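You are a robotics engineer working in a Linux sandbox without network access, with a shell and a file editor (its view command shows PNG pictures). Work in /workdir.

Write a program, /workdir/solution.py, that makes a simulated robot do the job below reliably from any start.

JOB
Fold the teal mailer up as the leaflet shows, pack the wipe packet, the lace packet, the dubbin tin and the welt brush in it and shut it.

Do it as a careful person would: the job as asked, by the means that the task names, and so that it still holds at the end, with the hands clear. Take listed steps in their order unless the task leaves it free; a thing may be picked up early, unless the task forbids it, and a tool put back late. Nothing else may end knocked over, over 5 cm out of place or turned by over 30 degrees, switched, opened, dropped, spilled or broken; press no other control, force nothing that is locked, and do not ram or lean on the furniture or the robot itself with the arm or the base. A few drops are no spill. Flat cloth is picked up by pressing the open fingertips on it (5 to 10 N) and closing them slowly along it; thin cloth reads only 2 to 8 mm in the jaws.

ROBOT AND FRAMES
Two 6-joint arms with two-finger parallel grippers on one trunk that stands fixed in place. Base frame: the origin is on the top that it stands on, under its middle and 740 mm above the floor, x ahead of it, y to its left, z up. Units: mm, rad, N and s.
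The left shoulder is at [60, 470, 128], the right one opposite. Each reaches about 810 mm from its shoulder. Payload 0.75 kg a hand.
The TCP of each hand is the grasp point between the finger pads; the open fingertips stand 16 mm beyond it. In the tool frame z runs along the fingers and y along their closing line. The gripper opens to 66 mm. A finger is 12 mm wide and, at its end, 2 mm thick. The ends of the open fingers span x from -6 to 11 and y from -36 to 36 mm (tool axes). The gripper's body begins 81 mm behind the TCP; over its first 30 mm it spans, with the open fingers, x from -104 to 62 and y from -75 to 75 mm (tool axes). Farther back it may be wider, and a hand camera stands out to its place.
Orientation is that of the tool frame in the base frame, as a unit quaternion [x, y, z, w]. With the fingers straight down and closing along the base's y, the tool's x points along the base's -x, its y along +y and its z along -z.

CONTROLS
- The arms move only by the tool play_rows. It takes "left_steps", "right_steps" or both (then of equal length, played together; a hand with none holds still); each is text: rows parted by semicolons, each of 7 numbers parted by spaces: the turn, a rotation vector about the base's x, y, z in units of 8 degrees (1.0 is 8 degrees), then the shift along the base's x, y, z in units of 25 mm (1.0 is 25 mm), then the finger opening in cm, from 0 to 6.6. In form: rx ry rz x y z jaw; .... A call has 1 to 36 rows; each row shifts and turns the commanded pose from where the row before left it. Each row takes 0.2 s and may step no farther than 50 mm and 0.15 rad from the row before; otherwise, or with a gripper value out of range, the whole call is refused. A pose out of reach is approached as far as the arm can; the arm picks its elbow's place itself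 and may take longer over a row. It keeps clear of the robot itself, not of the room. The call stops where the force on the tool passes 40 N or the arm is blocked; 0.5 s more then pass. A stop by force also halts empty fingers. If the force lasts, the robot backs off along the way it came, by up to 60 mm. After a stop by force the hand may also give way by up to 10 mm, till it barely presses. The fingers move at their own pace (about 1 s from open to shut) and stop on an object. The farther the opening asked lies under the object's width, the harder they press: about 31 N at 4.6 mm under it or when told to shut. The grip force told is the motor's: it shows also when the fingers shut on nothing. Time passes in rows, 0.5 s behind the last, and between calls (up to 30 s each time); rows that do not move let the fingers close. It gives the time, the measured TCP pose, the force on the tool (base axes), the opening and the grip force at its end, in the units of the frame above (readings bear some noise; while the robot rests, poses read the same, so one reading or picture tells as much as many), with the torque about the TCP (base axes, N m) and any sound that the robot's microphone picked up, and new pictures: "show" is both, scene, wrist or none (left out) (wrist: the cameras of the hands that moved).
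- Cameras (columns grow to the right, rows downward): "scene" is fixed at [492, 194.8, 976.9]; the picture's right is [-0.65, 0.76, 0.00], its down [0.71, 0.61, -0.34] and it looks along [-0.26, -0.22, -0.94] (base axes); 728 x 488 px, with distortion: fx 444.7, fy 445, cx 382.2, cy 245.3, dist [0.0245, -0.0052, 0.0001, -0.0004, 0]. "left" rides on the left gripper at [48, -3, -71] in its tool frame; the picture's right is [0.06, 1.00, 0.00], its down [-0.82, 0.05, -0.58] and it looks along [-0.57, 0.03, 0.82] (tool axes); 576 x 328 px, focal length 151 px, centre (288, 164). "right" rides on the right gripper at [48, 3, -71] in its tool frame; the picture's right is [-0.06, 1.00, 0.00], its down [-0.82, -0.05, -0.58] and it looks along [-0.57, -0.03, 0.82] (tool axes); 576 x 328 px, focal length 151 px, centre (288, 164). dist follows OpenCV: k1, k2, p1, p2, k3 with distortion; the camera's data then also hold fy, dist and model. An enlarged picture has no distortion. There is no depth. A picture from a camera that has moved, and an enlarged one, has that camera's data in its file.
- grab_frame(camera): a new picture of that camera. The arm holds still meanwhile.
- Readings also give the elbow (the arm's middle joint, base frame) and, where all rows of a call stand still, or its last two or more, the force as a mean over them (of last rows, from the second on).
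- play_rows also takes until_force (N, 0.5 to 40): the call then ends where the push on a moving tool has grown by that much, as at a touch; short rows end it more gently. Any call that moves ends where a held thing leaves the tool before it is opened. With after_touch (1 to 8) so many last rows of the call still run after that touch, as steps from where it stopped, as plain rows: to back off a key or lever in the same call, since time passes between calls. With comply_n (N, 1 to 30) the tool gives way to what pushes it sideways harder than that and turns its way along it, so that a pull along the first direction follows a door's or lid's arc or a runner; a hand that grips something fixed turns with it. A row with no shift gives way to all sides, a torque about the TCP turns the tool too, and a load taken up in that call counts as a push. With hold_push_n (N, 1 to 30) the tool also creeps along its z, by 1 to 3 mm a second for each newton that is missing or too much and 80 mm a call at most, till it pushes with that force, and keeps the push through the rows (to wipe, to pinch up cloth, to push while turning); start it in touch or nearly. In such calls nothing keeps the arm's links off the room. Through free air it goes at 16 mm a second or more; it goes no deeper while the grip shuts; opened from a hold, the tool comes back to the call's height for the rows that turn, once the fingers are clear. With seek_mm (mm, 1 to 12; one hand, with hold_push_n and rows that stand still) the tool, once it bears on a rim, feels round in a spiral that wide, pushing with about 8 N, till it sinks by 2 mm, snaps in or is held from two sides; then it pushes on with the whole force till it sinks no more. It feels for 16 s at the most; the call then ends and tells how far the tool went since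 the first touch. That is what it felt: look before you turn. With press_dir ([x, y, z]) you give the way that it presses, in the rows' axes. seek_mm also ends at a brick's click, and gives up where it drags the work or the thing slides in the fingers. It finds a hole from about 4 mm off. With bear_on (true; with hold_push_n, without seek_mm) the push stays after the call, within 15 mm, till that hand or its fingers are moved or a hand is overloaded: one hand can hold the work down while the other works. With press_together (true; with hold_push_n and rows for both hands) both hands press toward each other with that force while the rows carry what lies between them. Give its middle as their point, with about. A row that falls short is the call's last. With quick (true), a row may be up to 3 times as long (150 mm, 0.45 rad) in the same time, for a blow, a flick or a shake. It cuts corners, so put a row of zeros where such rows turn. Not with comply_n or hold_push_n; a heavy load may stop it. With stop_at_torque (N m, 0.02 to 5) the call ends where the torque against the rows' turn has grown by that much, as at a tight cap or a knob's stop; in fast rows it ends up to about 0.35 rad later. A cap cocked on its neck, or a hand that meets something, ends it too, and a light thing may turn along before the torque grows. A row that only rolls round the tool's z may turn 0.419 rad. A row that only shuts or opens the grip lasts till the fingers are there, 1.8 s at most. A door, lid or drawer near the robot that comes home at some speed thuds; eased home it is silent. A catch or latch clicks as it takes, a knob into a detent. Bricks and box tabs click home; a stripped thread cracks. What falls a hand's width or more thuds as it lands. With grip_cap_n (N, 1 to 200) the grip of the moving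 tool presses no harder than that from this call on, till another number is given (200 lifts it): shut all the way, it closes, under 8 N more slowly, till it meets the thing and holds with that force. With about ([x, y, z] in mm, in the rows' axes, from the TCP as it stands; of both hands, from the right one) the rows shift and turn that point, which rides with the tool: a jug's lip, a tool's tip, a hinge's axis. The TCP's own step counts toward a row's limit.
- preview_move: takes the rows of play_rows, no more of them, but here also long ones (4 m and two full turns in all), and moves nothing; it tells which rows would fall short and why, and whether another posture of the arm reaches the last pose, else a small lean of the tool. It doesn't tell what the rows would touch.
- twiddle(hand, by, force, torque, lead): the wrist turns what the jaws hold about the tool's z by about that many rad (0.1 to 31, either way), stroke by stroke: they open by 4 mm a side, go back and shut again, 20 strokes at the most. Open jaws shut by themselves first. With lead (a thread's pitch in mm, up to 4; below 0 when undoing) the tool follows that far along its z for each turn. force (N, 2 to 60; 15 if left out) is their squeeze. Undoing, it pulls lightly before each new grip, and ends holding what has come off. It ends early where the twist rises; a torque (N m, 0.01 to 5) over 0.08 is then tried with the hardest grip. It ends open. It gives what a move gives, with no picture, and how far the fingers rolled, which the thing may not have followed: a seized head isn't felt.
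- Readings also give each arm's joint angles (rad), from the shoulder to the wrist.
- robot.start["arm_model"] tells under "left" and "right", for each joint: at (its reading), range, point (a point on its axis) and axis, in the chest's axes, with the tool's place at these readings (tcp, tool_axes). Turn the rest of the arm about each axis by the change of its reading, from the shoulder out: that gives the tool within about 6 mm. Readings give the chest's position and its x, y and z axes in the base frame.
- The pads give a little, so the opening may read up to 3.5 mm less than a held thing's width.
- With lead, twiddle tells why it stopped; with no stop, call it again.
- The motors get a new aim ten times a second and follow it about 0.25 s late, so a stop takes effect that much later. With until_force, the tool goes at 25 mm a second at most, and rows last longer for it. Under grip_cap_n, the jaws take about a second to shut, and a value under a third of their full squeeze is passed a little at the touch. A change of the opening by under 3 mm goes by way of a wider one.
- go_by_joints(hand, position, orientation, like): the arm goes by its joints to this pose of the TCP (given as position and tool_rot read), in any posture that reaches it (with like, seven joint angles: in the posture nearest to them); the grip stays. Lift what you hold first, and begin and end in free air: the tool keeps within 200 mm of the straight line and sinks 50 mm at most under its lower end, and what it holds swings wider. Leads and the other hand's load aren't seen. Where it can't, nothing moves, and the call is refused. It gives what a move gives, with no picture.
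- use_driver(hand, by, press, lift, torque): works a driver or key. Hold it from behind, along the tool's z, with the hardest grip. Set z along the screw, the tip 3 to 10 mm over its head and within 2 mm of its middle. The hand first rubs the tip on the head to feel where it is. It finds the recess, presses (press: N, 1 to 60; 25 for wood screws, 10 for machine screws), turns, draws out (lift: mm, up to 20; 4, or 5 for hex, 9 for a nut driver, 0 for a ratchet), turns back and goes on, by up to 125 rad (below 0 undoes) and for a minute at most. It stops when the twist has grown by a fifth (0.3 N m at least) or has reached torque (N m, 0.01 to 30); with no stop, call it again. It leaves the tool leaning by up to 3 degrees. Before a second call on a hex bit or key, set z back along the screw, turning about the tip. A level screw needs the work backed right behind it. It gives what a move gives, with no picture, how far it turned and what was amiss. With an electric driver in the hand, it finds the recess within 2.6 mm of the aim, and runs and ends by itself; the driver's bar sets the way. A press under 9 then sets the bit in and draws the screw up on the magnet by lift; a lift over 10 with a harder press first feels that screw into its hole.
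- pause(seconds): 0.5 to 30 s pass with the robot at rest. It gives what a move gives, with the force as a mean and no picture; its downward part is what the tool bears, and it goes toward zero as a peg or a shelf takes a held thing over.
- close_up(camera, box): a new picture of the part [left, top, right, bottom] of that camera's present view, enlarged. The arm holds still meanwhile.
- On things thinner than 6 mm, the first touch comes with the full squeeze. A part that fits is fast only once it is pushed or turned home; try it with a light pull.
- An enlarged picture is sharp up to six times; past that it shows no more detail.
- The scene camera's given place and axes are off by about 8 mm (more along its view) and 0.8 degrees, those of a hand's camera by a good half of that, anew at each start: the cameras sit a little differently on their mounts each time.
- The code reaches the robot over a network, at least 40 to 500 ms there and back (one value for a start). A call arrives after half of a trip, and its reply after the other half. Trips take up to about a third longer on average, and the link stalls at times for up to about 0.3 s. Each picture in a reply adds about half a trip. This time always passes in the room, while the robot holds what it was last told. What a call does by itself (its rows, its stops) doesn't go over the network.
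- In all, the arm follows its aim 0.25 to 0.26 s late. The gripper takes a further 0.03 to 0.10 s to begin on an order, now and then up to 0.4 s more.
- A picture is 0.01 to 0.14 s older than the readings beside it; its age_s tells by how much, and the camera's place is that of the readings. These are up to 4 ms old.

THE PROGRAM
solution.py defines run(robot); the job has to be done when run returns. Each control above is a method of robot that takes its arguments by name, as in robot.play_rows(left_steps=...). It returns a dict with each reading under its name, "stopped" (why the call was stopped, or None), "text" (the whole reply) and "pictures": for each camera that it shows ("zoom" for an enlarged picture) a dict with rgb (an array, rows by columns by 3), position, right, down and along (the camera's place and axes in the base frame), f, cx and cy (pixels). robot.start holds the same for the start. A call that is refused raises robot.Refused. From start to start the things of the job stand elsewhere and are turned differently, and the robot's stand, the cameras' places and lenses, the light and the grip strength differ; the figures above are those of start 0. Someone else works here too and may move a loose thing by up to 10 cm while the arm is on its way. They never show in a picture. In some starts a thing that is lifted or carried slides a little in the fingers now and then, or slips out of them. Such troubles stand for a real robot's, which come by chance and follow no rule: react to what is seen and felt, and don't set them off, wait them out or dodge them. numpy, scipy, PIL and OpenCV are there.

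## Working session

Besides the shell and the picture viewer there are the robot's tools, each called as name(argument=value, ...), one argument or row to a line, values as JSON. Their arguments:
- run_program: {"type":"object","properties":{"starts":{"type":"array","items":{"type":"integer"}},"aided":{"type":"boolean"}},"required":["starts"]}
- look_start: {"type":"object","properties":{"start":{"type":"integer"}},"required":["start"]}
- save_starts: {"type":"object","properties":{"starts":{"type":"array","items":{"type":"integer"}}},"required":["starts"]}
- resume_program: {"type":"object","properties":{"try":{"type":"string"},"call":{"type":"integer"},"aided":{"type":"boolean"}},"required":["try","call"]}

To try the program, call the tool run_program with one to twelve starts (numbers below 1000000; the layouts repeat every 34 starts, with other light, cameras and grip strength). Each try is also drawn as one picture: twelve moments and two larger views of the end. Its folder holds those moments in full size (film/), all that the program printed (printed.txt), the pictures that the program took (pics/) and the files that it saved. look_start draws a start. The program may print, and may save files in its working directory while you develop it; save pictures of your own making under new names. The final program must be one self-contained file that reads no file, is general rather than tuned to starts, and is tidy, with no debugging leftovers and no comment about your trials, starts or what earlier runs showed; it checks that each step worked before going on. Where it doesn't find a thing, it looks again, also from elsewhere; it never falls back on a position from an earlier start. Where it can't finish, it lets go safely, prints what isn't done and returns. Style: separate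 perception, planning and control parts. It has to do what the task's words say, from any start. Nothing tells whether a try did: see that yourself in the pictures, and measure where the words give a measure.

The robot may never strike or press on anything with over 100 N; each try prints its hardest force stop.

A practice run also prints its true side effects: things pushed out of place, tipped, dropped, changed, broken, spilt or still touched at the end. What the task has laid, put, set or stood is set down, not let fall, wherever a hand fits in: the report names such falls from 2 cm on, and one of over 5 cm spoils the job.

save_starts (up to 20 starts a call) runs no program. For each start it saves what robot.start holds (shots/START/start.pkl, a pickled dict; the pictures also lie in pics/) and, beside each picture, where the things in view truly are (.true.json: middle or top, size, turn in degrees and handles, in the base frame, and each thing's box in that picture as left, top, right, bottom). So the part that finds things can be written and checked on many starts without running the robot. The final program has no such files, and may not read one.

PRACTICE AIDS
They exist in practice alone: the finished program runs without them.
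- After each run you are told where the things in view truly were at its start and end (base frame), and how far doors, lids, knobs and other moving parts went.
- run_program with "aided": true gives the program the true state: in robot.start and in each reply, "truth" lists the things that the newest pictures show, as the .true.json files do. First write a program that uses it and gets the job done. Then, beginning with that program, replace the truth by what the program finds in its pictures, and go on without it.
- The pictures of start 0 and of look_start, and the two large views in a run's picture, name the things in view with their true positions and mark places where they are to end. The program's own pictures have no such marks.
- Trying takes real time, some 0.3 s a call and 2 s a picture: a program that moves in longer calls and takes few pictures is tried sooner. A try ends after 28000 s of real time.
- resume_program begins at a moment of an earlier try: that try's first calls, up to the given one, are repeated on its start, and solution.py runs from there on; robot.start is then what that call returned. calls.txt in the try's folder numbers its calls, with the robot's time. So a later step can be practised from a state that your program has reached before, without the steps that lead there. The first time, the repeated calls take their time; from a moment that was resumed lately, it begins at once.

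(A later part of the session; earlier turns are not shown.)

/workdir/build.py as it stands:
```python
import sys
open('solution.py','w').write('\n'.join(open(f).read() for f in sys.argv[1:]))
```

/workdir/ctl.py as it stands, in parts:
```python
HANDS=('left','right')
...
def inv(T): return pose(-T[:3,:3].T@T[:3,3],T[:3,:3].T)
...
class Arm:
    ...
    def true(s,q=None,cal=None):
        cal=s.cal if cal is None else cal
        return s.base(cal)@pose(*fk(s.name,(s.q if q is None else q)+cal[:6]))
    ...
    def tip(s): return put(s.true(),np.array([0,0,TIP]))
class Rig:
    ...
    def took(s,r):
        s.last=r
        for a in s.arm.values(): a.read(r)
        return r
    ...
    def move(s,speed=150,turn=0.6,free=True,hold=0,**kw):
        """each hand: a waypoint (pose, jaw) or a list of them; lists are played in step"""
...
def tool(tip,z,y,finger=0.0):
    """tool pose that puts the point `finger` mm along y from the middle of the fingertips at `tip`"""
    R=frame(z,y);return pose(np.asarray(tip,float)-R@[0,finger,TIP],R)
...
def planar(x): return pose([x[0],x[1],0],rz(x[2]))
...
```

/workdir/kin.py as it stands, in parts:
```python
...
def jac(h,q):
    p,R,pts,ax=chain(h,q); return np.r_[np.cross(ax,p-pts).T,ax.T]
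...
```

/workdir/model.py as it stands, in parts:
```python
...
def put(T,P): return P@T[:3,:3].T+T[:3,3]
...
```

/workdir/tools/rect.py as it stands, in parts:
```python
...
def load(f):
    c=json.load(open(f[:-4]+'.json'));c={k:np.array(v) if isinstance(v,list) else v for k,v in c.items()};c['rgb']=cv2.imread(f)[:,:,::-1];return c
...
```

```bash
cd /workdir && cat > dev.py <<'EOF'
import pickle,os,time
np.set_printoptions(precision=1,suppress=True,linewidth=200)
def true_M(r):
    m=[t for t in r['truth'] if t['name']=='teal mailer'][0];return planar([*m['centre'][:2],np.radians(m['yaw']-90)])
def vs(v): return '('+' '.join('%.1f'%x for x in v)+')'
def true_angles(r):
    A={}
    for t in r.get('truth',[]):
        if 'now' in t:
            n=t['name'][12:];sd='+' if 'right' in n else '-' if 'left' in n else ''
            n=n.replace('right ','').replace('left ','').replace(' wall','').replace('wall ','').replace('lid w','w').replace(' flap','')
            A[n+sd]=t['now']
    return A
def tell(rig,M=None,msg='',hands=HANDS):
    T={t['name']:t for t in rig.last.get('truth',[])};m=T.get('teal mailer')
    s=f"{msg} #{rig.r._n-1}"
    for h in hands:
        a=rig.arm[h];Mi=inv(M) if M is not None else np.eye(4)
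        s+=f" {h[0]}{vs(put(Mi,a.tip()))} e{vs(Mi[:3,:3]@(a.true()[:3,3]-a.goal[:3,3]))} F{vs(Mi[:3,:3]@a.force)} w{a.width}"
    if m: s+=f" | {vs(m['centre'])} {m['yaw']} {m['tilt']} "
    s+=' '.join(f"{n.replace('front ','f').replace('back ','b')}={v:.0f}" for n,v in sorted(true_angles(rig.last).items()) if abs(v)>0.5)
    print(s)
def save(name,rig,*extra):
    pickle.dump(({h:a.__dict__ for h,a in rig.arm.items()},extra,rig.log),open(name+'.pkl','wb'))
    print('SAVED',name,'at call',rig.r._n-1,'t',rig.last['time_s'])
def restore(path,robot):
    arms,extra,log=pickle.load(open(path,'rb'));rig=Rig.__new__(Rig);rig.r=robot;rig.last=robot.start;rig.log=[];rig.arm={}
    for h,d in arms.items(): a=Arm.__new__(Arm);a.__dict__.update(d);rig.arm[h]=a
    return rig,*extra
def quiet(run):
    def wrapped(robot):
        import builtins,traceback
        f=open('log.txt','w');p=builtins.print
        builtins.print=lambda *a,**k:p(*a,file=f,flush=True)
        try: run(robot)
        except Exception: f.write(traceback.format_exc());p(traceback.format_exc()[-600:])
        builtins.print=p;f.close()
    return wrapped
EOF
cat > e.py <<'EOF'
@quiet
def run(robot):
    rig,M,SC=restore('/workdir/runs/008_start23/cal.pkl',robot)
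    def H(z,j=0): return (M@tool([30,-50,z],[0,.4,-1],[0,1,0]),j)
    def S(X,y,z,t=20,j=30): return (M@tool([X,y,z],[0,-np.sin(np.radians(t)),-np.cos(np.radians(t))],[0,1,0],j/2+1),j)
    L=['left']
    rig.move(left=S(88,165,40),right=H(40))
    for z in (10,2,-4): rig.move(right=H(z),speed=30,free=z>3)
    rig.took(robot.pause(seconds=.5));M=M@planar([1,2.5,0])
    for X,t,R in ((88,45,50),(-88,20,50)):
        rig.move(left=S(X,165,40,t))
        for z in (10,4,2,1): rig.move(left=S(X,158,z,t),speed=30,free=z>3);tell(rig,M,'',L)
        for y in (151,148,145): rig.move(left=S(X,y,1.5,t),speed=20,free=False);tell(rig,M,'',L)
        for th in (5,10,15,20,30,45,60,75,90):
            a=np.radians(th)
            rig.move(left=S(X,95+R*np.cos(a),1.5+R*np.sin(a),t),speed=20,free=False);tell(rig,M,th,L)
        rig.move(left=S(X,110,75,t),speed=60,show='both');tell(rig,M,'',L)
        for i in range(2): rig.took(robot.pause(seconds=3));tell(rig,M,'',L)
        rig.move(left=S(X,170,90,t))
    save('x',rig)
EOF
python3 build.py kin.py model.py ctl.py dev.py e.py
```

```text
(no output)
```

resume_program(
  try="008_start23",
  call=9,
  aided=true,
)

```text
start 23: the program ran to its end; ended at 120 s after 47 calls; force stops 0; side effects: kit mailer is still touched; picture: runs/013_start23/film.png
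truly, at the start (base frame, mm): teal mailer middle [228.0, 7.0, 2.0], turned 88.0 degrees; wipe packet middle [173.0, 325.0, 9.0], turned 32.0 degrees; teal mailer inside top [224.0, 7.0, 3.0], turned 88.0 degrees; lace packet middle [69.0, 249.0, 9.0], turned -11.0 degrees; dubbin tin middle [171.0, -372.0, 9.0], turned -29.0 degrees; welt brush middle [247.0, -301.0, 10.0], turned 85.0 degrees; teal mailer left front ear middle [313.0, -117.0, 2.0], turned to -0.0 degrees (shut 90.0, open 0.0); teal mailer right front ear middle [320.0, 125.0, 2.0], turned to -0.0 degrees (shut 90.0, open 0.0); teal mailer left inner wall middle [222.0, -190.0, 2.0], turned to 0.0 degrees (shut 90.0, open 0.0); teal mailer front wall middle [317.0, 4.0, 2.0], turned to 0.0 degrees (shut 90.0, open 0.0); teal mailer left wall top middle [223.0, -156.0, 2.0], turned to 0.0 degrees (shut 90.0, open 0.0); teal mailer left outer wall middle [224.0, -122.0, 2.0], turned to -0.0 degrees (shut 90.0, open 0.0); teal mailer right outer wall middle [232.0, 135.0, 2.0], turned to -0.0 degrees (shut 90.0, open 0.0); teal mailer right wall top middle [233.0, 169.0, 2.0], turned to 0.0 degrees (shut 90.0, open 0.0); teal mailer right inner wall middle [234.0, 203.0, 2.0], turned to 0.0 degrees (shut 90.0, open 0.0); teal mailer right back ear middle [143.0, 130.0, 2.0], turned to 0.0 degrees (shut 90.0, open 0.0)
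truly, at the end (base frame, mm): teal mailer middle [232.0, 10.0, 2.0], turned 88.0 degrees; wipe packet middle [173.0, 325.0, 9.0], turned 32.0 degrees; teal mailer inside top [228.0, 10.0, 3.0], turned 88.0 degrees; lace packet middle [69.0, 249.0, 9.0], turned -11.0 degrees; dubbin tin middle [171.0, -372.0, 9.0], turned -29.0 degrees; welt brush middle [247.0, -301.0, 10.0], turned 85.0 degrees; teal mailer left outer wall middle [228.0, -119.0, 2.0], turned to 0.0 degrees (shut 90.0, open 0.0); teal mailer front wall middle [321.0, 7.0, 2.0], turned to 0.9 degrees (shut 90.0, open 0.0); teal mailer left front ear middle [316.0, -114.0, 2.0], turned to 0.0 degrees (shut 90.0, open 0.0); teal mailer left wall top middle [227.0, -153.0, 2.0], turned to -0.0 degrees (shut 90.0, open 0.0); teal mailer right back ear middle [147.0, 133.0, 2.0], turned to -0.0 degrees (shut 90.0, open 0.0); teal mailer back wall middle [142.0, 12.0, 2.0], turned to -0.0 degrees (shut 90.0, open 0.0); teal mailer left back ear middle [140.0, -109.0, 2.0], turned to 0.0 degrees (shut 90.0, open 0.0); teal mailer left inner wall middle [226.0, -186.0, 2.0], turned to -0.0 degrees (shut 90.0, open 0.0); teal mailer right wall top middle [236.0, 173.0, 2.0], turned to -0.0 degrees (shut 90.0, open 0.0); teal mailer right inner wall middle [237.0, 206.0, 2.0], turned to -0.0 degrees (shut 90.0, open 0.0)
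truly, parts that move: teal mailer left front ear turns from 90 (shut) to 0 (open) degrees: -0 at the start, -0 to -0 on the way, 0 at the end; teal mailer right front ear turns from 90 (shut) to 0 (open) degrees: -0 at the start, -0 to 89.3 on the way, 44.7 at the end; teal mailer left inner wall turns from 90 (shut) to 0 (open) degrees: 0 at the start, 0 to 0 on the way, -0 at the end; teal mailer front wall turns from 90 (shut) to 0 (open) degrees: 0 at the start, 0 to 1 on the way, 0.9 at the end; teal mailer left wall top turns from 90 (shut) to 0 (open) degrees: 0 at the start, 0 to 0 on the way, -0 at the end; teal mailer left outer wall turns from 90 (shut) to 0 (open) degrees: -0 at the start, -0 to -0 on the way, 0 at the end; teal mailer right outer wall turns from 90 (shut) to 0 (open) degrees: -0 at the start, -0 to 0.1 on the way, 0.1 at the end; teal mailer right wall top turns from 90 (shut) to 0 (open) degrees: 0 at the start, 0 to 0 on the way, -0 at the end
```

```bash
cd /workdir && cat $(ls -d runs/* | tail -1)/log.txt
```

```text
 #7 l(87.1 146.8 20.6) e(-1.0 0.0 -0.7) F(1.3 0.3 1.2) w29.9 | (229.0 9.0 2.0) 89.0 0 
 #8 l(86.4 146.9 14.6) e(-1.6 0.2 -0.7) F(-0.6 -0.2 0.6) w29.9 | (229.0 9.0 2.0) 89.0 0 
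 #9 l(86.3 147.7 12.4) e(-1.6 0.9 -0.8) F(-1.2 1.6 1.5) w30.0 | (229.0 9.0 2.0) 89.0 0 
 #10 l(86.4 147.7 12.3) e(-1.6 1.0 0.1) F(-2.5 1.1 3.4) w30.0 | (229.0 9.0 2.0) 89.0 0 
 #11 l(88.6 139.9 13.3) e(0.6 0.2 0.5) F(-2.5 1.6 1.8) w30.2 | (229.0 10.0 2.0) 89.0 0 
 #12 l(89.6 139.2 12.6) e(1.5 2.5 -0.2) F(-3.8 5.0 4.1) w30.1 | (229.0 10.0 2.0) 89.0 0 
 #13 l(91.3 138.9 12.4) e(3.2 5.2 -0.4) F(-7.0 11.5 6.8) w30.1 | (230.0 10.0 2.0) 88.0 0 
5 #14 l(91.1 139.1 14.1) e(3.0 5.5 -3.0) F(0.3 3.4 -3.8) w30.1 | (230.0 10.0 2.0) 88.0 0 fear+=2
10 #15 l(91.3 138.3 17.8) e(3.2 5.3 -3.6) F(0.2 3.4 -2.7) w30.2 | (230.0 10.0 2.0) 88.0 0 fear+=6
15 #16 l(91.3 137.8 21.8) e(3.2 5.7 -3.9) F(0.4 3.3 -2.6) w30.5 | (230.0 10.0 2.0) 88.0 0 fear+=10
20 #17 l(92.0 136.5 25.0) e(3.9 5.8 -4.8) F(-1.1 6.4 -3.2) w30.9 | (230.0 10.0 2.0) 88.0 0 fear+=14
30 #18 l(92.2 133.2 34.5) e(4.1 6.1 -3.2) F(-1.1 5.0 -1.6) w30.4 | (230.0 10.0 2.0) 88.0 0 fear+=24
45 #19 l(94.3 126.0 46.0) e(6.2 6.9 -2.1) F(-1.3 7.9 2.4) w30.5 | (231.0 10.0 2.0) 87.0 0 fear+=38
60 #20 l(94.2 112.4 58.7) e(6.0 3.8 2.5) F(-1.8 5.3 4.9) w29.9 | (231.0 10.0 2.0) 87.0 0 fear+=58
75 #21 l(93.8 99.6 64.9) e(5.6 3.1 3.7) F(-1.7 5.9 6.4) w29.6 | (231.0 10.0 2.0) 87.0 0 fear+=73
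90 #22 l(93.5 84.2 67.6) e(5.4 0.6 4.7) F(-2.0 3.1 6.9) w29.4 | (231.0 10.0 2.0) 87.0 0 fear+=89
 #23 l(88.1 100.0 82.6) e(0.2 1.2 -3.6) F(3.5 -2.8 -1.2) w30.1 | (231.0 10.0 2.0) 87.0 0 front=1 fear+=45
 #24 l(87.4 101.0 82.8) e(-0.5 2.2 -3.4) F(3.0 -2.0 -1.6) w30.1 | (231.0 10.0 2.0) 87.0 0 front=1 fear+=45
 #25 l(87.1 101.2 83.0) e(-0.8 2.5 -3.2) F(2.8 -1.8 -1.4) w30.1 | (231.0 10.0 2.0) 87.0 0 front=1 fear+=45
 #28 l(-88.5 143.2 16.2) e(-0.5 0.2 0.7) F(-0.3 0.7 1.9) w30.1 | (231.0 10.0 2.0) 87.0 0 front=1
 #29 l(-88.9 142.3 11.0) e(-0.8 -0.6 1.5) F(0.9 -0.6 0.6) w30.1 | (231.0 10.0 2.0) 87.0 0 front=1
 #30 l(-88.1 143.0 7.9) e(-0.1 0.1 0.5) F(-0.0 0.1 2.1) w30.1 | (231.0 10.0 2.0) 87.0 0 front=1
 #31 l(-88.2 143.0 6.8) e(-0.2 0.1 0.3) F(0.2 -1.0 1.5) w30.1 | (231.0 10.0 2.0) 87.0 0 front=1
 #32 l(-86.3 137.7 6.9) e(1.7 1.7 -0.1) F(-0.7 3.8 0.1) w30.0 | (231.0 10.0 2.0) 87.0 0 front=1
 #33 l(-86.9 137.0 5.9) e(1.2 3.8 -1.0) F(-1.2 8.1 2.2) w30.8 | (231.0 10.0 2.0) 87.0 0 front=1
 #34 l(-86.9 135.8 5.7) e(1.2 5.6 -1.2) F(-4.1 17.0 15.4) w31.6 | (232.0 10.0 2.0) 88.0 0 front=1
5 #35 l(-87.8 135.4 6.8) e(0.4 5.3 -4.4) F(-0.2 5.7 -3.6) w31.1 | (232.0 10.0 2.0) 88.0 0 bear+=1 front=1
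10 #36 l(-88.1 134.5 12.0) e(-0.1 5.1 -3.5) F(-0.9 6.0 -2.8) w30.9 | (232.0 10.0 2.0) 88.0 0 bear+=7 front=1
15 #37 l(-88.1 134.2 15.7) e(0.0 5.8 -4.1) F(-0.6 5.9 -3.7) w30.9 | (232.0 10.0 2.0) 88.0 0 bear+=11 front=1
20 #38 l(-87.5 128.0 23.1) e(0.5 1.0 -1.0) F(0.4 -1.0 -2.0) w30.0 | (231.0 9.0 2.0) 88.0 0 front=1
30 #39 l(-87.1 123.2 31.9) e(0.9 -0.1 -0.1) F(0.2 -0.1 -2.4) w30.0 | (231.0 9.0 2.0) 88.0 0 front=1
45 #40 l(-87.9 116.3 42.1) e(0.2 1.0 -0.2) F(0.3 -0.2 -2.8) w30.0 | (231.0 10.0 2.0) 88.0 0 front=1
60 #41 l(-87.9 106.1 50.6) e(0.1 1.1 0.4) F(-0.2 3.1 -1.3) w30.0 | (232.0 10.0 2.0) 88.0 0 front=1
75 #42 l(-87.8 93.8 55.7) e(0.2 0.9 0.4) F(-1.2 3.3 0.4) w30.0 | (232.0 10.0 2.0) 88.0 0 front=1
90 #43 l(-87.7 80.9 57.2) e(0.3 0.9 0.2) F(-1.1 3.6 -0.5) w30.0 | (232.0 10.0 2.0) 88.0 0 front=1
 #44 l(-86.7 96.9 80.1) e(1.3 1.9 -0.4) F(1.0 -3.5 -0.3) w30.0 | (232.0 10.0 2.0) 88.0 0 front=1
 #45 l(-86.8 98.1 79.9) e(1.2 3.1 -0.6) F(1.2 -3.4 -0.2) w30.0 | (232.0 10.0 2.0) 88.0 0 front=1
 #46 l(-87.2 98.7 79.7) e(0.8 3.7 -0.7) F(1.9 -3.0 -1.4) w30.0 | (232.0 10.0 2.0) 88.0 0 front=1
SAVED x at call 47 t 119.5
```

```bash
cd /workdir
tail -1 runs/013_start23/calls.txt; cat > e.py <<'EOF'
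@quiet
def run(robot):
    rig,M=restore('/workdir/runs/013_start23/x.pkl',robot)[0],planar([232,10,np.radians(-2)])
    L=['left']
    def S(X,y,z,t=20,j=0): return (M@tool([X,y,z],[0,-np.sin(np.radians(t)),-np.cos(np.radians(t))],[0,1,0],j/2),j)
    def A(th,t,R=42,off=3):
        a=np.radians(th);return S(88,95+R*np.cos(a)+off*np.sin(a),1.5+R*np.sin(a)-off*np.cos(a),t)
    rig.move(left=[S(88,190,90,45),S(88,160,40,55),A(40,55)]);tell(rig,M,'',L)
    for th,t in ((70,50),(90,45),(110,45),(130,40),(150,20),(165,10),(180,0),(180,0)):
        rig.move(left=[A(x,t) for x in np.arange(max(45,th-60),th+1,10)]+[A(th,t)],speed=50,free=False);tell(rig,M,f'push {th}',L)
        rig.move(left=[A(x,t) for x in np.arange(th,max(40,th-95),-10)],speed=80,free=False,show='scene');tell(rig,M,'back',L)
    rig.took(robot.pause(seconds=30));tell(rig,M,'',L)
    rig.move(left=S(88,160,90,45))
    def Fr(x,z,t=45,j=30,Y=50): return (M@tool([x,Y,z],[-np.sin(np.radians(t)),0,-np.cos(np.radians(t))],[1,0,0],j/2+1),j)
    rig.move(left=Fr(135,60));
    for z in (10,4,2): rig.move(left=Fr(130,z),speed=30,free=z>3);tell(rig,M,'',L)
    for y in (122,119,116): rig.move(left=Fr(y,2),speed=20,free=False);tell(rig,M,'',L)
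    for th in (5,10,15,20,30,45,60,75,90):
        a=np.radians(th);R=57
        rig.move(left=Fr(59+R*np.cos(a),1.5+R*np.sin(a)),speed=20,free=False,show='scene' if th%30==0 else 'none');tell(rig,M,th)
    rig.move(left=Fr(90,85),speed=60,show='both');tell(rig,M,'',L)
    save('x',rig)
EOF
python3 build.py kin.py model.py ctl.py dev.py e.py
```

```text
56 119.5 s play_rows
```

resume_program(
  try="013_start23",
  call=56,
  aided=true,
)

```text
start 23: the program ran to its end; ended at 199 s after 19 calls; force stops 0; side effects: kit mailer is still touched; picture: runs/014_start23/film.png
truly, at the start (base frame, mm): teal mailer middle [228.0, 7.0, 2.0], turned 88.0 degrees; wipe packet middle [173.0, 325.0, 9.0], turned 32.0 degrees; teal mailer inside top [224.0, 7.0, 3.0], turned 88.0 degrees; lace packet middle [69.0, 249.0, 9.0], turned -11.0 degrees; dubbin tin middle [171.0, -372.0, 9.0], turned -29.0 degrees; welt brush middle [247.0, -301.0, 10.0], turned 85.0 degrees; teal mailer left front ear middle [313.0, -117.0, 2.0], turned to -0.0 degrees (shut 90.0, open 0.0); teal mailer right front ear middle [320.0, 125.0, 2.0], turned to -0.0 degrees (shut 90.0, open 0.0); teal mailer left inner wall middle [222.0, -190.0, 2.0], turned to 0.0 degrees (shut 90.0, open 0.0); teal mailer front wall middle [317.0, 4.0, 2.0], turned to 0.0 degrees (shut 90.0, open 0.0); teal mailer left wall top middle [223.0, -156.0, 2.0], turned to 0.0 degrees (shut 90.0, open 0.0); teal mailer left outer wall middle [224.0, -122.0, 2.0], turned to -0.0 degrees (shut 90.0, open 0.0); teal mailer right outer wall middle [232.0, 135.0, 2.0], turned to -0.0 degrees (shut 90.0, open 0.0); teal mailer right wall top middle [233.0, 169.0, 2.0], turned to 0.0 degrees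 (shut 90.0, open 0.0); teal mailer right inner wall middle [234.0, 203.0, 2.0], turned to 0.0 degrees (shut 90.0, open 0.0); teal mailer right back ear middle [143.0, 130.0, 2.0], turned to 0.0 degrees (shut 90.0, open 0.0)
truly, at the end (base frame, mm): teal mailer middle [231.0, 10.0, 2.0], turned 88.0 degrees; wipe packet middle [173.0, 325.0, 9.0], turned 32.0 degrees; teal mailer inside top [227.0, 11.0, 3.0], turned 88.0 degrees; lace packet middle [69.0, 249.0, 9.0], turned -11.0 degrees; dubbin tin middle [171.0, -372.0, 9.0], turned -29.0 degrees; welt brush middle [247.0, -301.0, 10.0], turned 85.0 degrees; teal mailer left outer wall middle [227.0, -119.0, 2.0], turned to 0.0 degrees (shut 90.0, open 0.0); teal mailer front wall middle [320.0, 8.0, 2.0], turned to 0.0 degrees (shut 90.0, open 0.0); teal mailer left front ear middle [316.0, -113.0, 2.0], turned to 0.0 degrees (shut 90.0, open 0.0); teal mailer right front ear middle [322.0, 98.0, 27.0], turned to 100.4 degrees (shut 90.0, open 0.0); teal mailer left wall top middle [227.0, -152.0, 2.0], turned to -0.0 degrees (shut 90.0, open 0.0); teal mailer right wall top middle [235.0, 173.0, 2.0], turned to -0.0 degrees (shut 90.0, open 0.0); teal mailer back wall middle [141.0, 13.0, 2.0], turned to 0.0 degrees (shut 90.0, open 0.0); teal mailer right inner wall middle [236.0, 206.0, 2.0], turned to -0.0 degrees (shut 90.0, open 0.0); teal mailer left back ear middle [140.0, -108.0, 2.0], turned to 0.0 degrees (shut 90.0, open 0.0); teal mailer right outer wall middle [234.0, 139.0, 2.0], turned to 0.0 degrees (shut 90.0, open 0.0)
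truly, parts that move: teal mailer left front ear turns from 90 (shut) to 0 (open) degrees: -0 at the start, -0 to -0 on the way, 0 at the end; teal mailer right front ear turns from 90 (shut) to 0 (open) degrees: -0 at the start, -0 to 172 on the way, 100.4 at the end; teal mailer left inner wall turns from 90 (shut) to 0 (open) degrees: 0 at the start, 0 to 0 on the way, -0 at the end; teal mailer front wall turns from 90 (shut) to 0 (open) degrees: 0 at the start, 0 to 1.1 on the way, 0 at the end; teal mailer left wall top turns from 90 (shut) to 0 (open) degrees: 0 at the start, 0 to 0 on the way, -0 at the end; teal mailer left outer wall turns from 90 (shut) to 0 (open) degrees: -0 at the start, -0 to -0 on the way, 0 at the end; teal mailer right outer wall turns from 90 (shut) to 0 (open) degrees: -0 at the start, -0 to -0 on the way, 0 at the end; teal mailer right wall top turns from 90 (shut) to 0 (open) degrees: 0 at the start, 0 to 0 on the way, -0 at the end
n(robot)
         ~~~^^^^^^^
  File "solution.py", line 354, in run
    rig.move(left=Fr(135,60));
    ~~~~~~~~^^^^^^^^^^^^^^^^^
  File "solution.py", line 232, in move
    return s.play(rows,free,**kw)
           ~~~~~~^^^^^^^^^^^^^^^^
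  File "solution.py", line 239, in play
    if q is None or (q<QLO+0.02).any() or (q>QHI-0.02).any(): raise Stuck(f'the {h} hand cannot reach {np.round(T[:3,3])} {q}')
                                                              ^^^^^^^^^^^^^^^^^^^^^^^^^^^^^^^^^^^^^^^^^^^^^^^^^^^^^^^^^^^^^^^^^
<run_path>.Stuck: the left hand cannot reach [369.  55.  83.] None
```

```bash
cd /workdir && cat $(ls -d runs/* | tail -1)/log.txt
```

```text
 #1 l(88.6 129.4 25.4) e(0.6 0.2 -0.8) F(-1.2 1.8 1.2) w0.0 | (231.0 10.0 2.0) 88.0 0 front=1 fear+=44
push 70 #2 l(88.3 113.9 36.4) e(0.4 1.6 -3.5) F(1.1 1.3 -2.9) w0.0 | (231.0 10.0 2.0) 88.0 0 front=1 fear+=64
back #3 l(88.8 124.5 30.3) e(0.7 0.2 -1.4) F(1.0 0.1 0.7) w0.0 | (231.0 10.0 2.0) 88.0 0 front=1 fear+=50
push 90 #4 l(90.1 99.6 40.2) e(2.0 1.6 -3.2) F(-2.7 3.3 1.5) w0.0 | (231.0 10.0 2.0) 88.0 0 fear+=85
back #5 l(89.1 123.2 30.3) e(1.2 -1.2 -1.4) F(1.3 -0.8 0.7) w0.0 | (231.0 10.0 2.0) 88.0 0 fear+=53
push 110 #6 l(89.3 84.5 39.1) e(1.3 1.0 -2.8) F(-2.7 2.9 1.2) w0.0 | (231.0 10.0 2.0) 88.0 0 fear+=107
back #7 l(88.8 123.7 30.7) e(0.8 -0.5 -1.1) F(-0.4 -0.0 0.5) w0.0 | (231.0 10.0 2.0) 88.0 0 fear+=55
push 130 #8 l(89.4 71.4 33.7) e(1.4 1.1 -1.9) F(-1.8 3.5 1.1) w0.0 | (231.0 10.0 2.0) 88.0 0 fear+=127
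back #9 l(89.5 124.2 30.2) e(1.5 -0.1 -1.6) F(0.2 -0.5 0.8) w0.0 | (231.0 10.0 2.0) 88.0 0 fear+=66
push 150 #10 l(88.9 61.2 22.4) e(0.9 1.0 -2.6) F(-2.3 3.7 2.1) w0.0 | (231.0 10.0 2.0) 88.0 0 fear+=149
back #11 l(88.2 118.4 31.6) e(0.3 -0.2 -4.7) F(3.4 -3.3 -1.2) w0.0 | (231.0 10.0 2.0) 88.0 0 fear+=79
push 165 #12 l(88.5 56.3 12.7) e(0.5 1.0 -2.5) F(-2.5 4.7 0.4) w0.0 | (231.0 10.0 2.0) 88.0 0 fear+=165
back #13 l(87.2 108.5 35.6) e(-0.6 -0.4 -5.7) F(3.6 -4.0 -1.1) w0.0 | (231.0 10.0 2.0) 88.0 0 fear+=89
push 180 #14 l(88.6 53.5 8.3) e(0.5 0.4 3.8) F(-1.4 4.2 13.7) w0.0 | (231.0 10.0 2.0) 88.0 0 fear+=172
back #15 l(87.2 97.8 37.9) e(-0.7 -0.3 -5.6) F(3.7 -4.5 0.1) w0.0 | (231.0 10.0 2.0) 88.0 0 fear+=98
push 180 #16 l(88.7 54.8 8.0) e(0.7 1.7 3.5) F(-3.4 6.7 17.9) w0.0 | (231.0 10.0 2.0) 88.0 0 fear+=172
back #17 l(87.0 97.6 36.8) e(-0.9 -0.6 -6.7) F(2.3 -4.2 -1.0) w0.0 | (231.0 10.0 2.0) 88.0 0 fear+=101
 #18 l(87.6 98.8 40.0) e(-0.5 0.7 -3.5) F(0.3 -1.3 -0.7) w0.0 | (231.0 10.0 2.0) 88.0 0 fear+=100
Traceback (most recent call last):
  File "solution.py", line 335, in wrapped
    try: run(robot)
         ~~~^^^^^^^
  File "solution.py", line 354, in run
    rig.move(left=Fr(135,60));
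    ~~~~~~~~^^^^^^^^^^^^^^^^^
  File "solution.py", line 232, in move
    return s.play(rows,free,**kw)
           ~~~~~~^^^^^^^^^^^^^^^^
  File "solution.py", line 239, in play
    if q is None or (q<QLO+0.02).any() or (q>QHI-0.02).any(): raise Stuck(f'the {h} hand cannot reach {np.round(T[:3,3])} {q}')
                                                              ^^^^^^^^^^^^^^^^^^^^^^^^^^^^^^^^^^^^^^^^^^^^^^^^^^^^^^^^^^^^^^^^^
<run_path>.Stuck: the left hand cannot reach [369.  55.  83.] None
```

```bash
cd /workdir
ls runs/014_start23/pics runs/013_start23/pics; cat runs/014_start23/pics/$(ls runs/014_start23/pics | grep json | tail -1) | head -c 700; cat tools/rect.py | head -20; grep -n "SC" runs/008_start23/solution.py
```

```text
runs/013_start23/pics:
014_scene.json
014_scene.png
043_left.json
043_left.png
043_scene.json
043_scene.png
069_left.json
069_left.png
069_scene.json
069_scene.png

runs/014_start23/pics:
080_scene.json
080_scene.png
082_scene.json
082_scene.png
084_scene.json
084_scene.png
086_scene.json
086_scene.png
088_scene.json
088_scene.png
090_scene.json
090_scene.png
092_scene.json
092_scene.png
094_scene.json
094_scene.png
{"position": [304.1, -121.9, 1047.6], "right": [0.1437, 0.9896, 0.0], "down": [0.9846, -0.143, -0.101], "along": [-0.0999, 0.0145, -0.9949], "f": 479.9, "cx": 382.2, "cy": 245.3, "fy": 480.2, "dist": [0.0245, -0.0052, 0.0001, -0.0004, 0], "model": "radial", "age_s": 0.053}import sys; sys.path.insert(0,'.')
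from kin import *
import cv2,json
from scipy.optimize import least_squares
def load(f):
    c=json.load(open(f[:-4]+'.json'));c={k:np.array(v) if isinstance(v,list) else v for k,v in c.items()};c['rgb']=cv2.imread(f)[:,:,::-1];return c
if __name__=='__main__':
    S=3
    Y,X=np.meshgrid(np.arange(-240*S,240*S)/S,np.arange(-300*S,135*S)/S)
    P=np.stack([X,Y,0*X+3],-1)@rz(np.radians(-11)).T+[276,-26,0]
    out=np.zeros(X.shape+(3,),np.uint8)
    for k in range(3,11):
        c=load(f'runs/007_start4/pics/{k:03d}_zoom.png');d=P-c['position'];z=d@c['along']
        u=(c['cx']+c['f']*(d@c['right'])/z).astype('f4');v=(c['cy']+c['f']*(d@c['down'])/z).astype('f4')
        m=(u>1)&(v>1)&(u<726)&(v<483);out[m]=cv2.remap(c['rgb'],u,v,1)[m]
    cv2.imwrite('view/rect.png',out[:,:,::-1])
```

View /workdir/runs/014_start23/film.png

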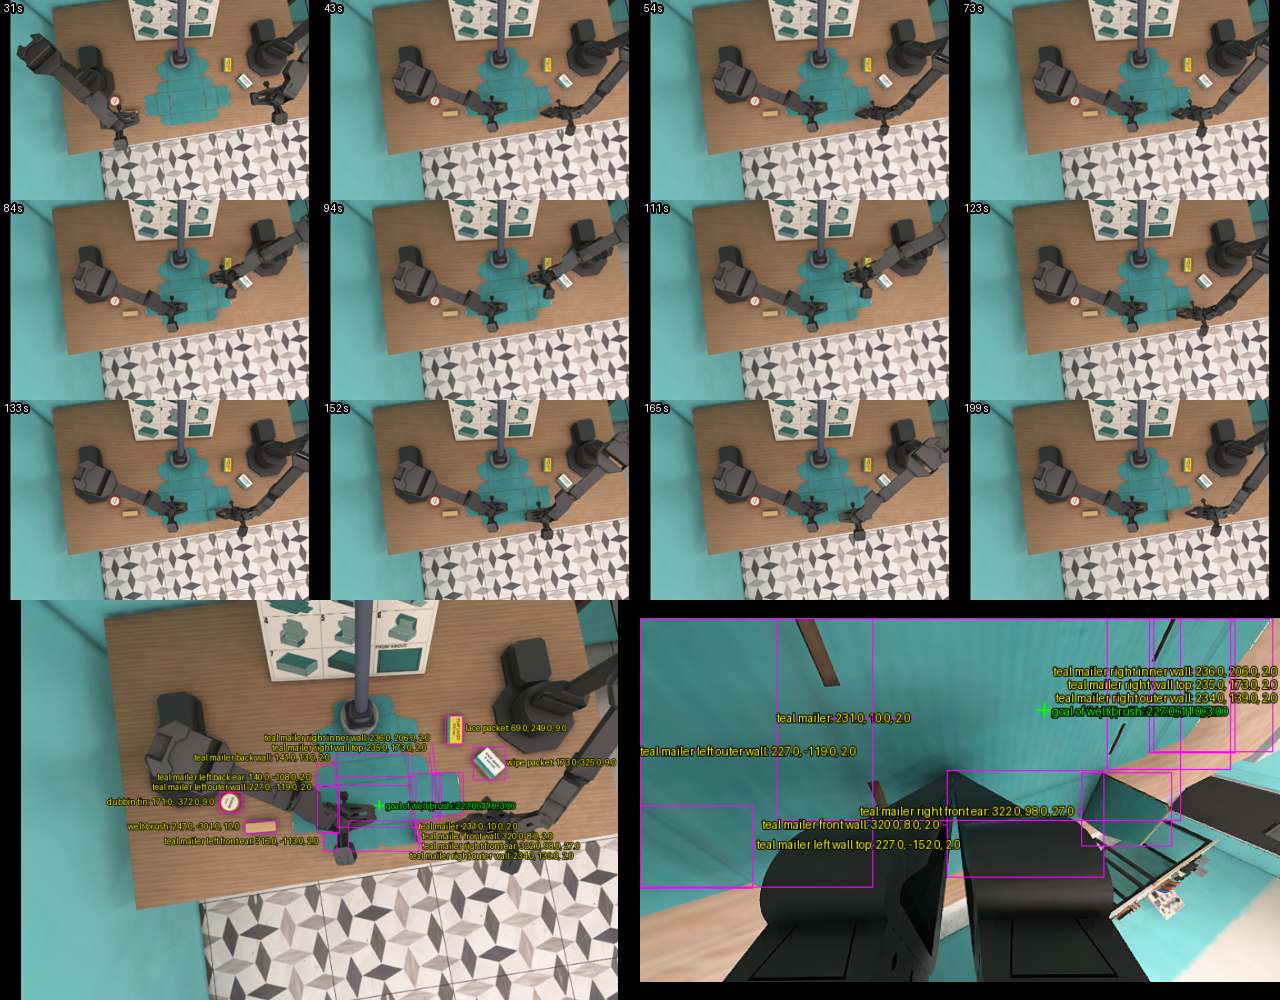

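```bash
cd /workdir; sed -n '/^def run/,$p' runs/008_start23/solution.py | head -24; cat tools/stiff2.py | head -40
```

```text
def run(robot):
    print(os.getcwd(),os.path.exists('/workdir/kin.py'))
    rig=Rig(robot);M=true_M(robot.start)
    for h in HANDS: rig.anchor(h,tool([280,SIDE[h]*200,170],[0,0,-1],[0,1,0]))
    print(rig.last['text'][-300:])
    M=calibrate(rig,M)
    rig.move(left=(tool([280,300,170],[0,0,-1],[0,1,0]),66),right=(tool([280,-300,170],[0,0,-1],[0,1,0]),66),show='scene');tell(rig)
    v=View(rig.last['pictures']['scene'])
    x,i=fit([v],lambda x:([inv(M)@v.T@twist(x)],{}),[8,8,8,.015,.015,.015]);print(x,i['n'],i['rms'])
    save('cal',rig,M,v.T@twist(x))
    for y,j in (([1,0,0],66),([1,0,0],0),([0,0,1],66),([1,0,1],66)):
        T=tool([240,0,230],[0,-1,-0.1],y)
        rig.move(left=(T,j),hold=5);tell(rig)
        u=v.project(put(T,np.array([0,0,-60])),v.T)[0]
        robot.close_up(camera='scene',box=[int(u[0]-120),int(u[1]-80),int(u[0]+120),int(u[1]+80)])
        pickle.dump(rig.arm['left'].true(),open(f'T{robot._n}.pkl','wb'))
    for h,f,q,qc,lead,b in rig.log: print(h,(q-qc+lead*PLAY)*1000,(q-qc+lead*PLAY-b)*1000)
import sys; sys.path.insert(0,'.')
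from kin import *
import pickle
np.set_printoptions(precision=2,suppress=True,linewidth=200)
log=sum([pickle.load(open(f,'rb'))[2] for f in sys.argv[1:]],[])
for h in SIDE:
    for l in [l for l in log if l[0]==h and len(l)>6][:17 if h=='left' else 9]:
        print(h,np.round((l[3]-l[2])*1000+[0,10,7,0,0,0]),-jac(h,l[2]).T@np.r_[l[6]/1000,l[7]],l[6],l[7])
```

```bash
cd /workdir && cat > tools/stiff3.py <<'EOF'
import sys; sys.path.insert(0,'.')
from kin import *
import pickle
np.set_printoptions(precision=2,suppress=True,linewidth=200)
log=sum([pickle.load(open(f,'rb'))[2] for f in sys.argv[1:]],[])
E=np.array([(l[3]-l[2])*1000+[0,10,7,0,0,0] for l in log]);T=np.array([-jac(l[0],l[2]).T@np.r_[l[6]/1000,l[7]] for l in log])
for j in range(6):
    k=np.polyfit(E[:,j],T[:,j],1);print(j,k*[1000,1],np.corrcoef(E[:,j],T[:,j])[0,1],E[:,j].min(),E[:,j].max(),(T[:,j]-np.polyval(k,E[:,j])).std())
EOF
python3 tools/stiff3.py runs/01[123]*/x.pkl
```

```text
0 [44.54  0.03] 0.8146959424641257 -11.059189464870279 51.787107398723606 0.3174490354641066
1 [98.77  0.2 ] 0.7208155532955818 -20.05201604072169 22.17289208002248 1.0768738993082692
2 [133.96  -0.34] 0.8584399160720787 -19.634679219869284 18.794538549143585 0.7557770003190765
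3 [12.39  0.09] 0.2728187501642761 -10.796300447294655 27.363203453617977 0.3367774162593824
4 [64.72  0.01] 0.5332683841547587 -13.685307913189227 8.527034032247416 0.5366768663483589
5 [-0.64 -0.  ] -0.15282073277262487 -23.494186276254435 20.142590245370574 0.03773698576284996
```

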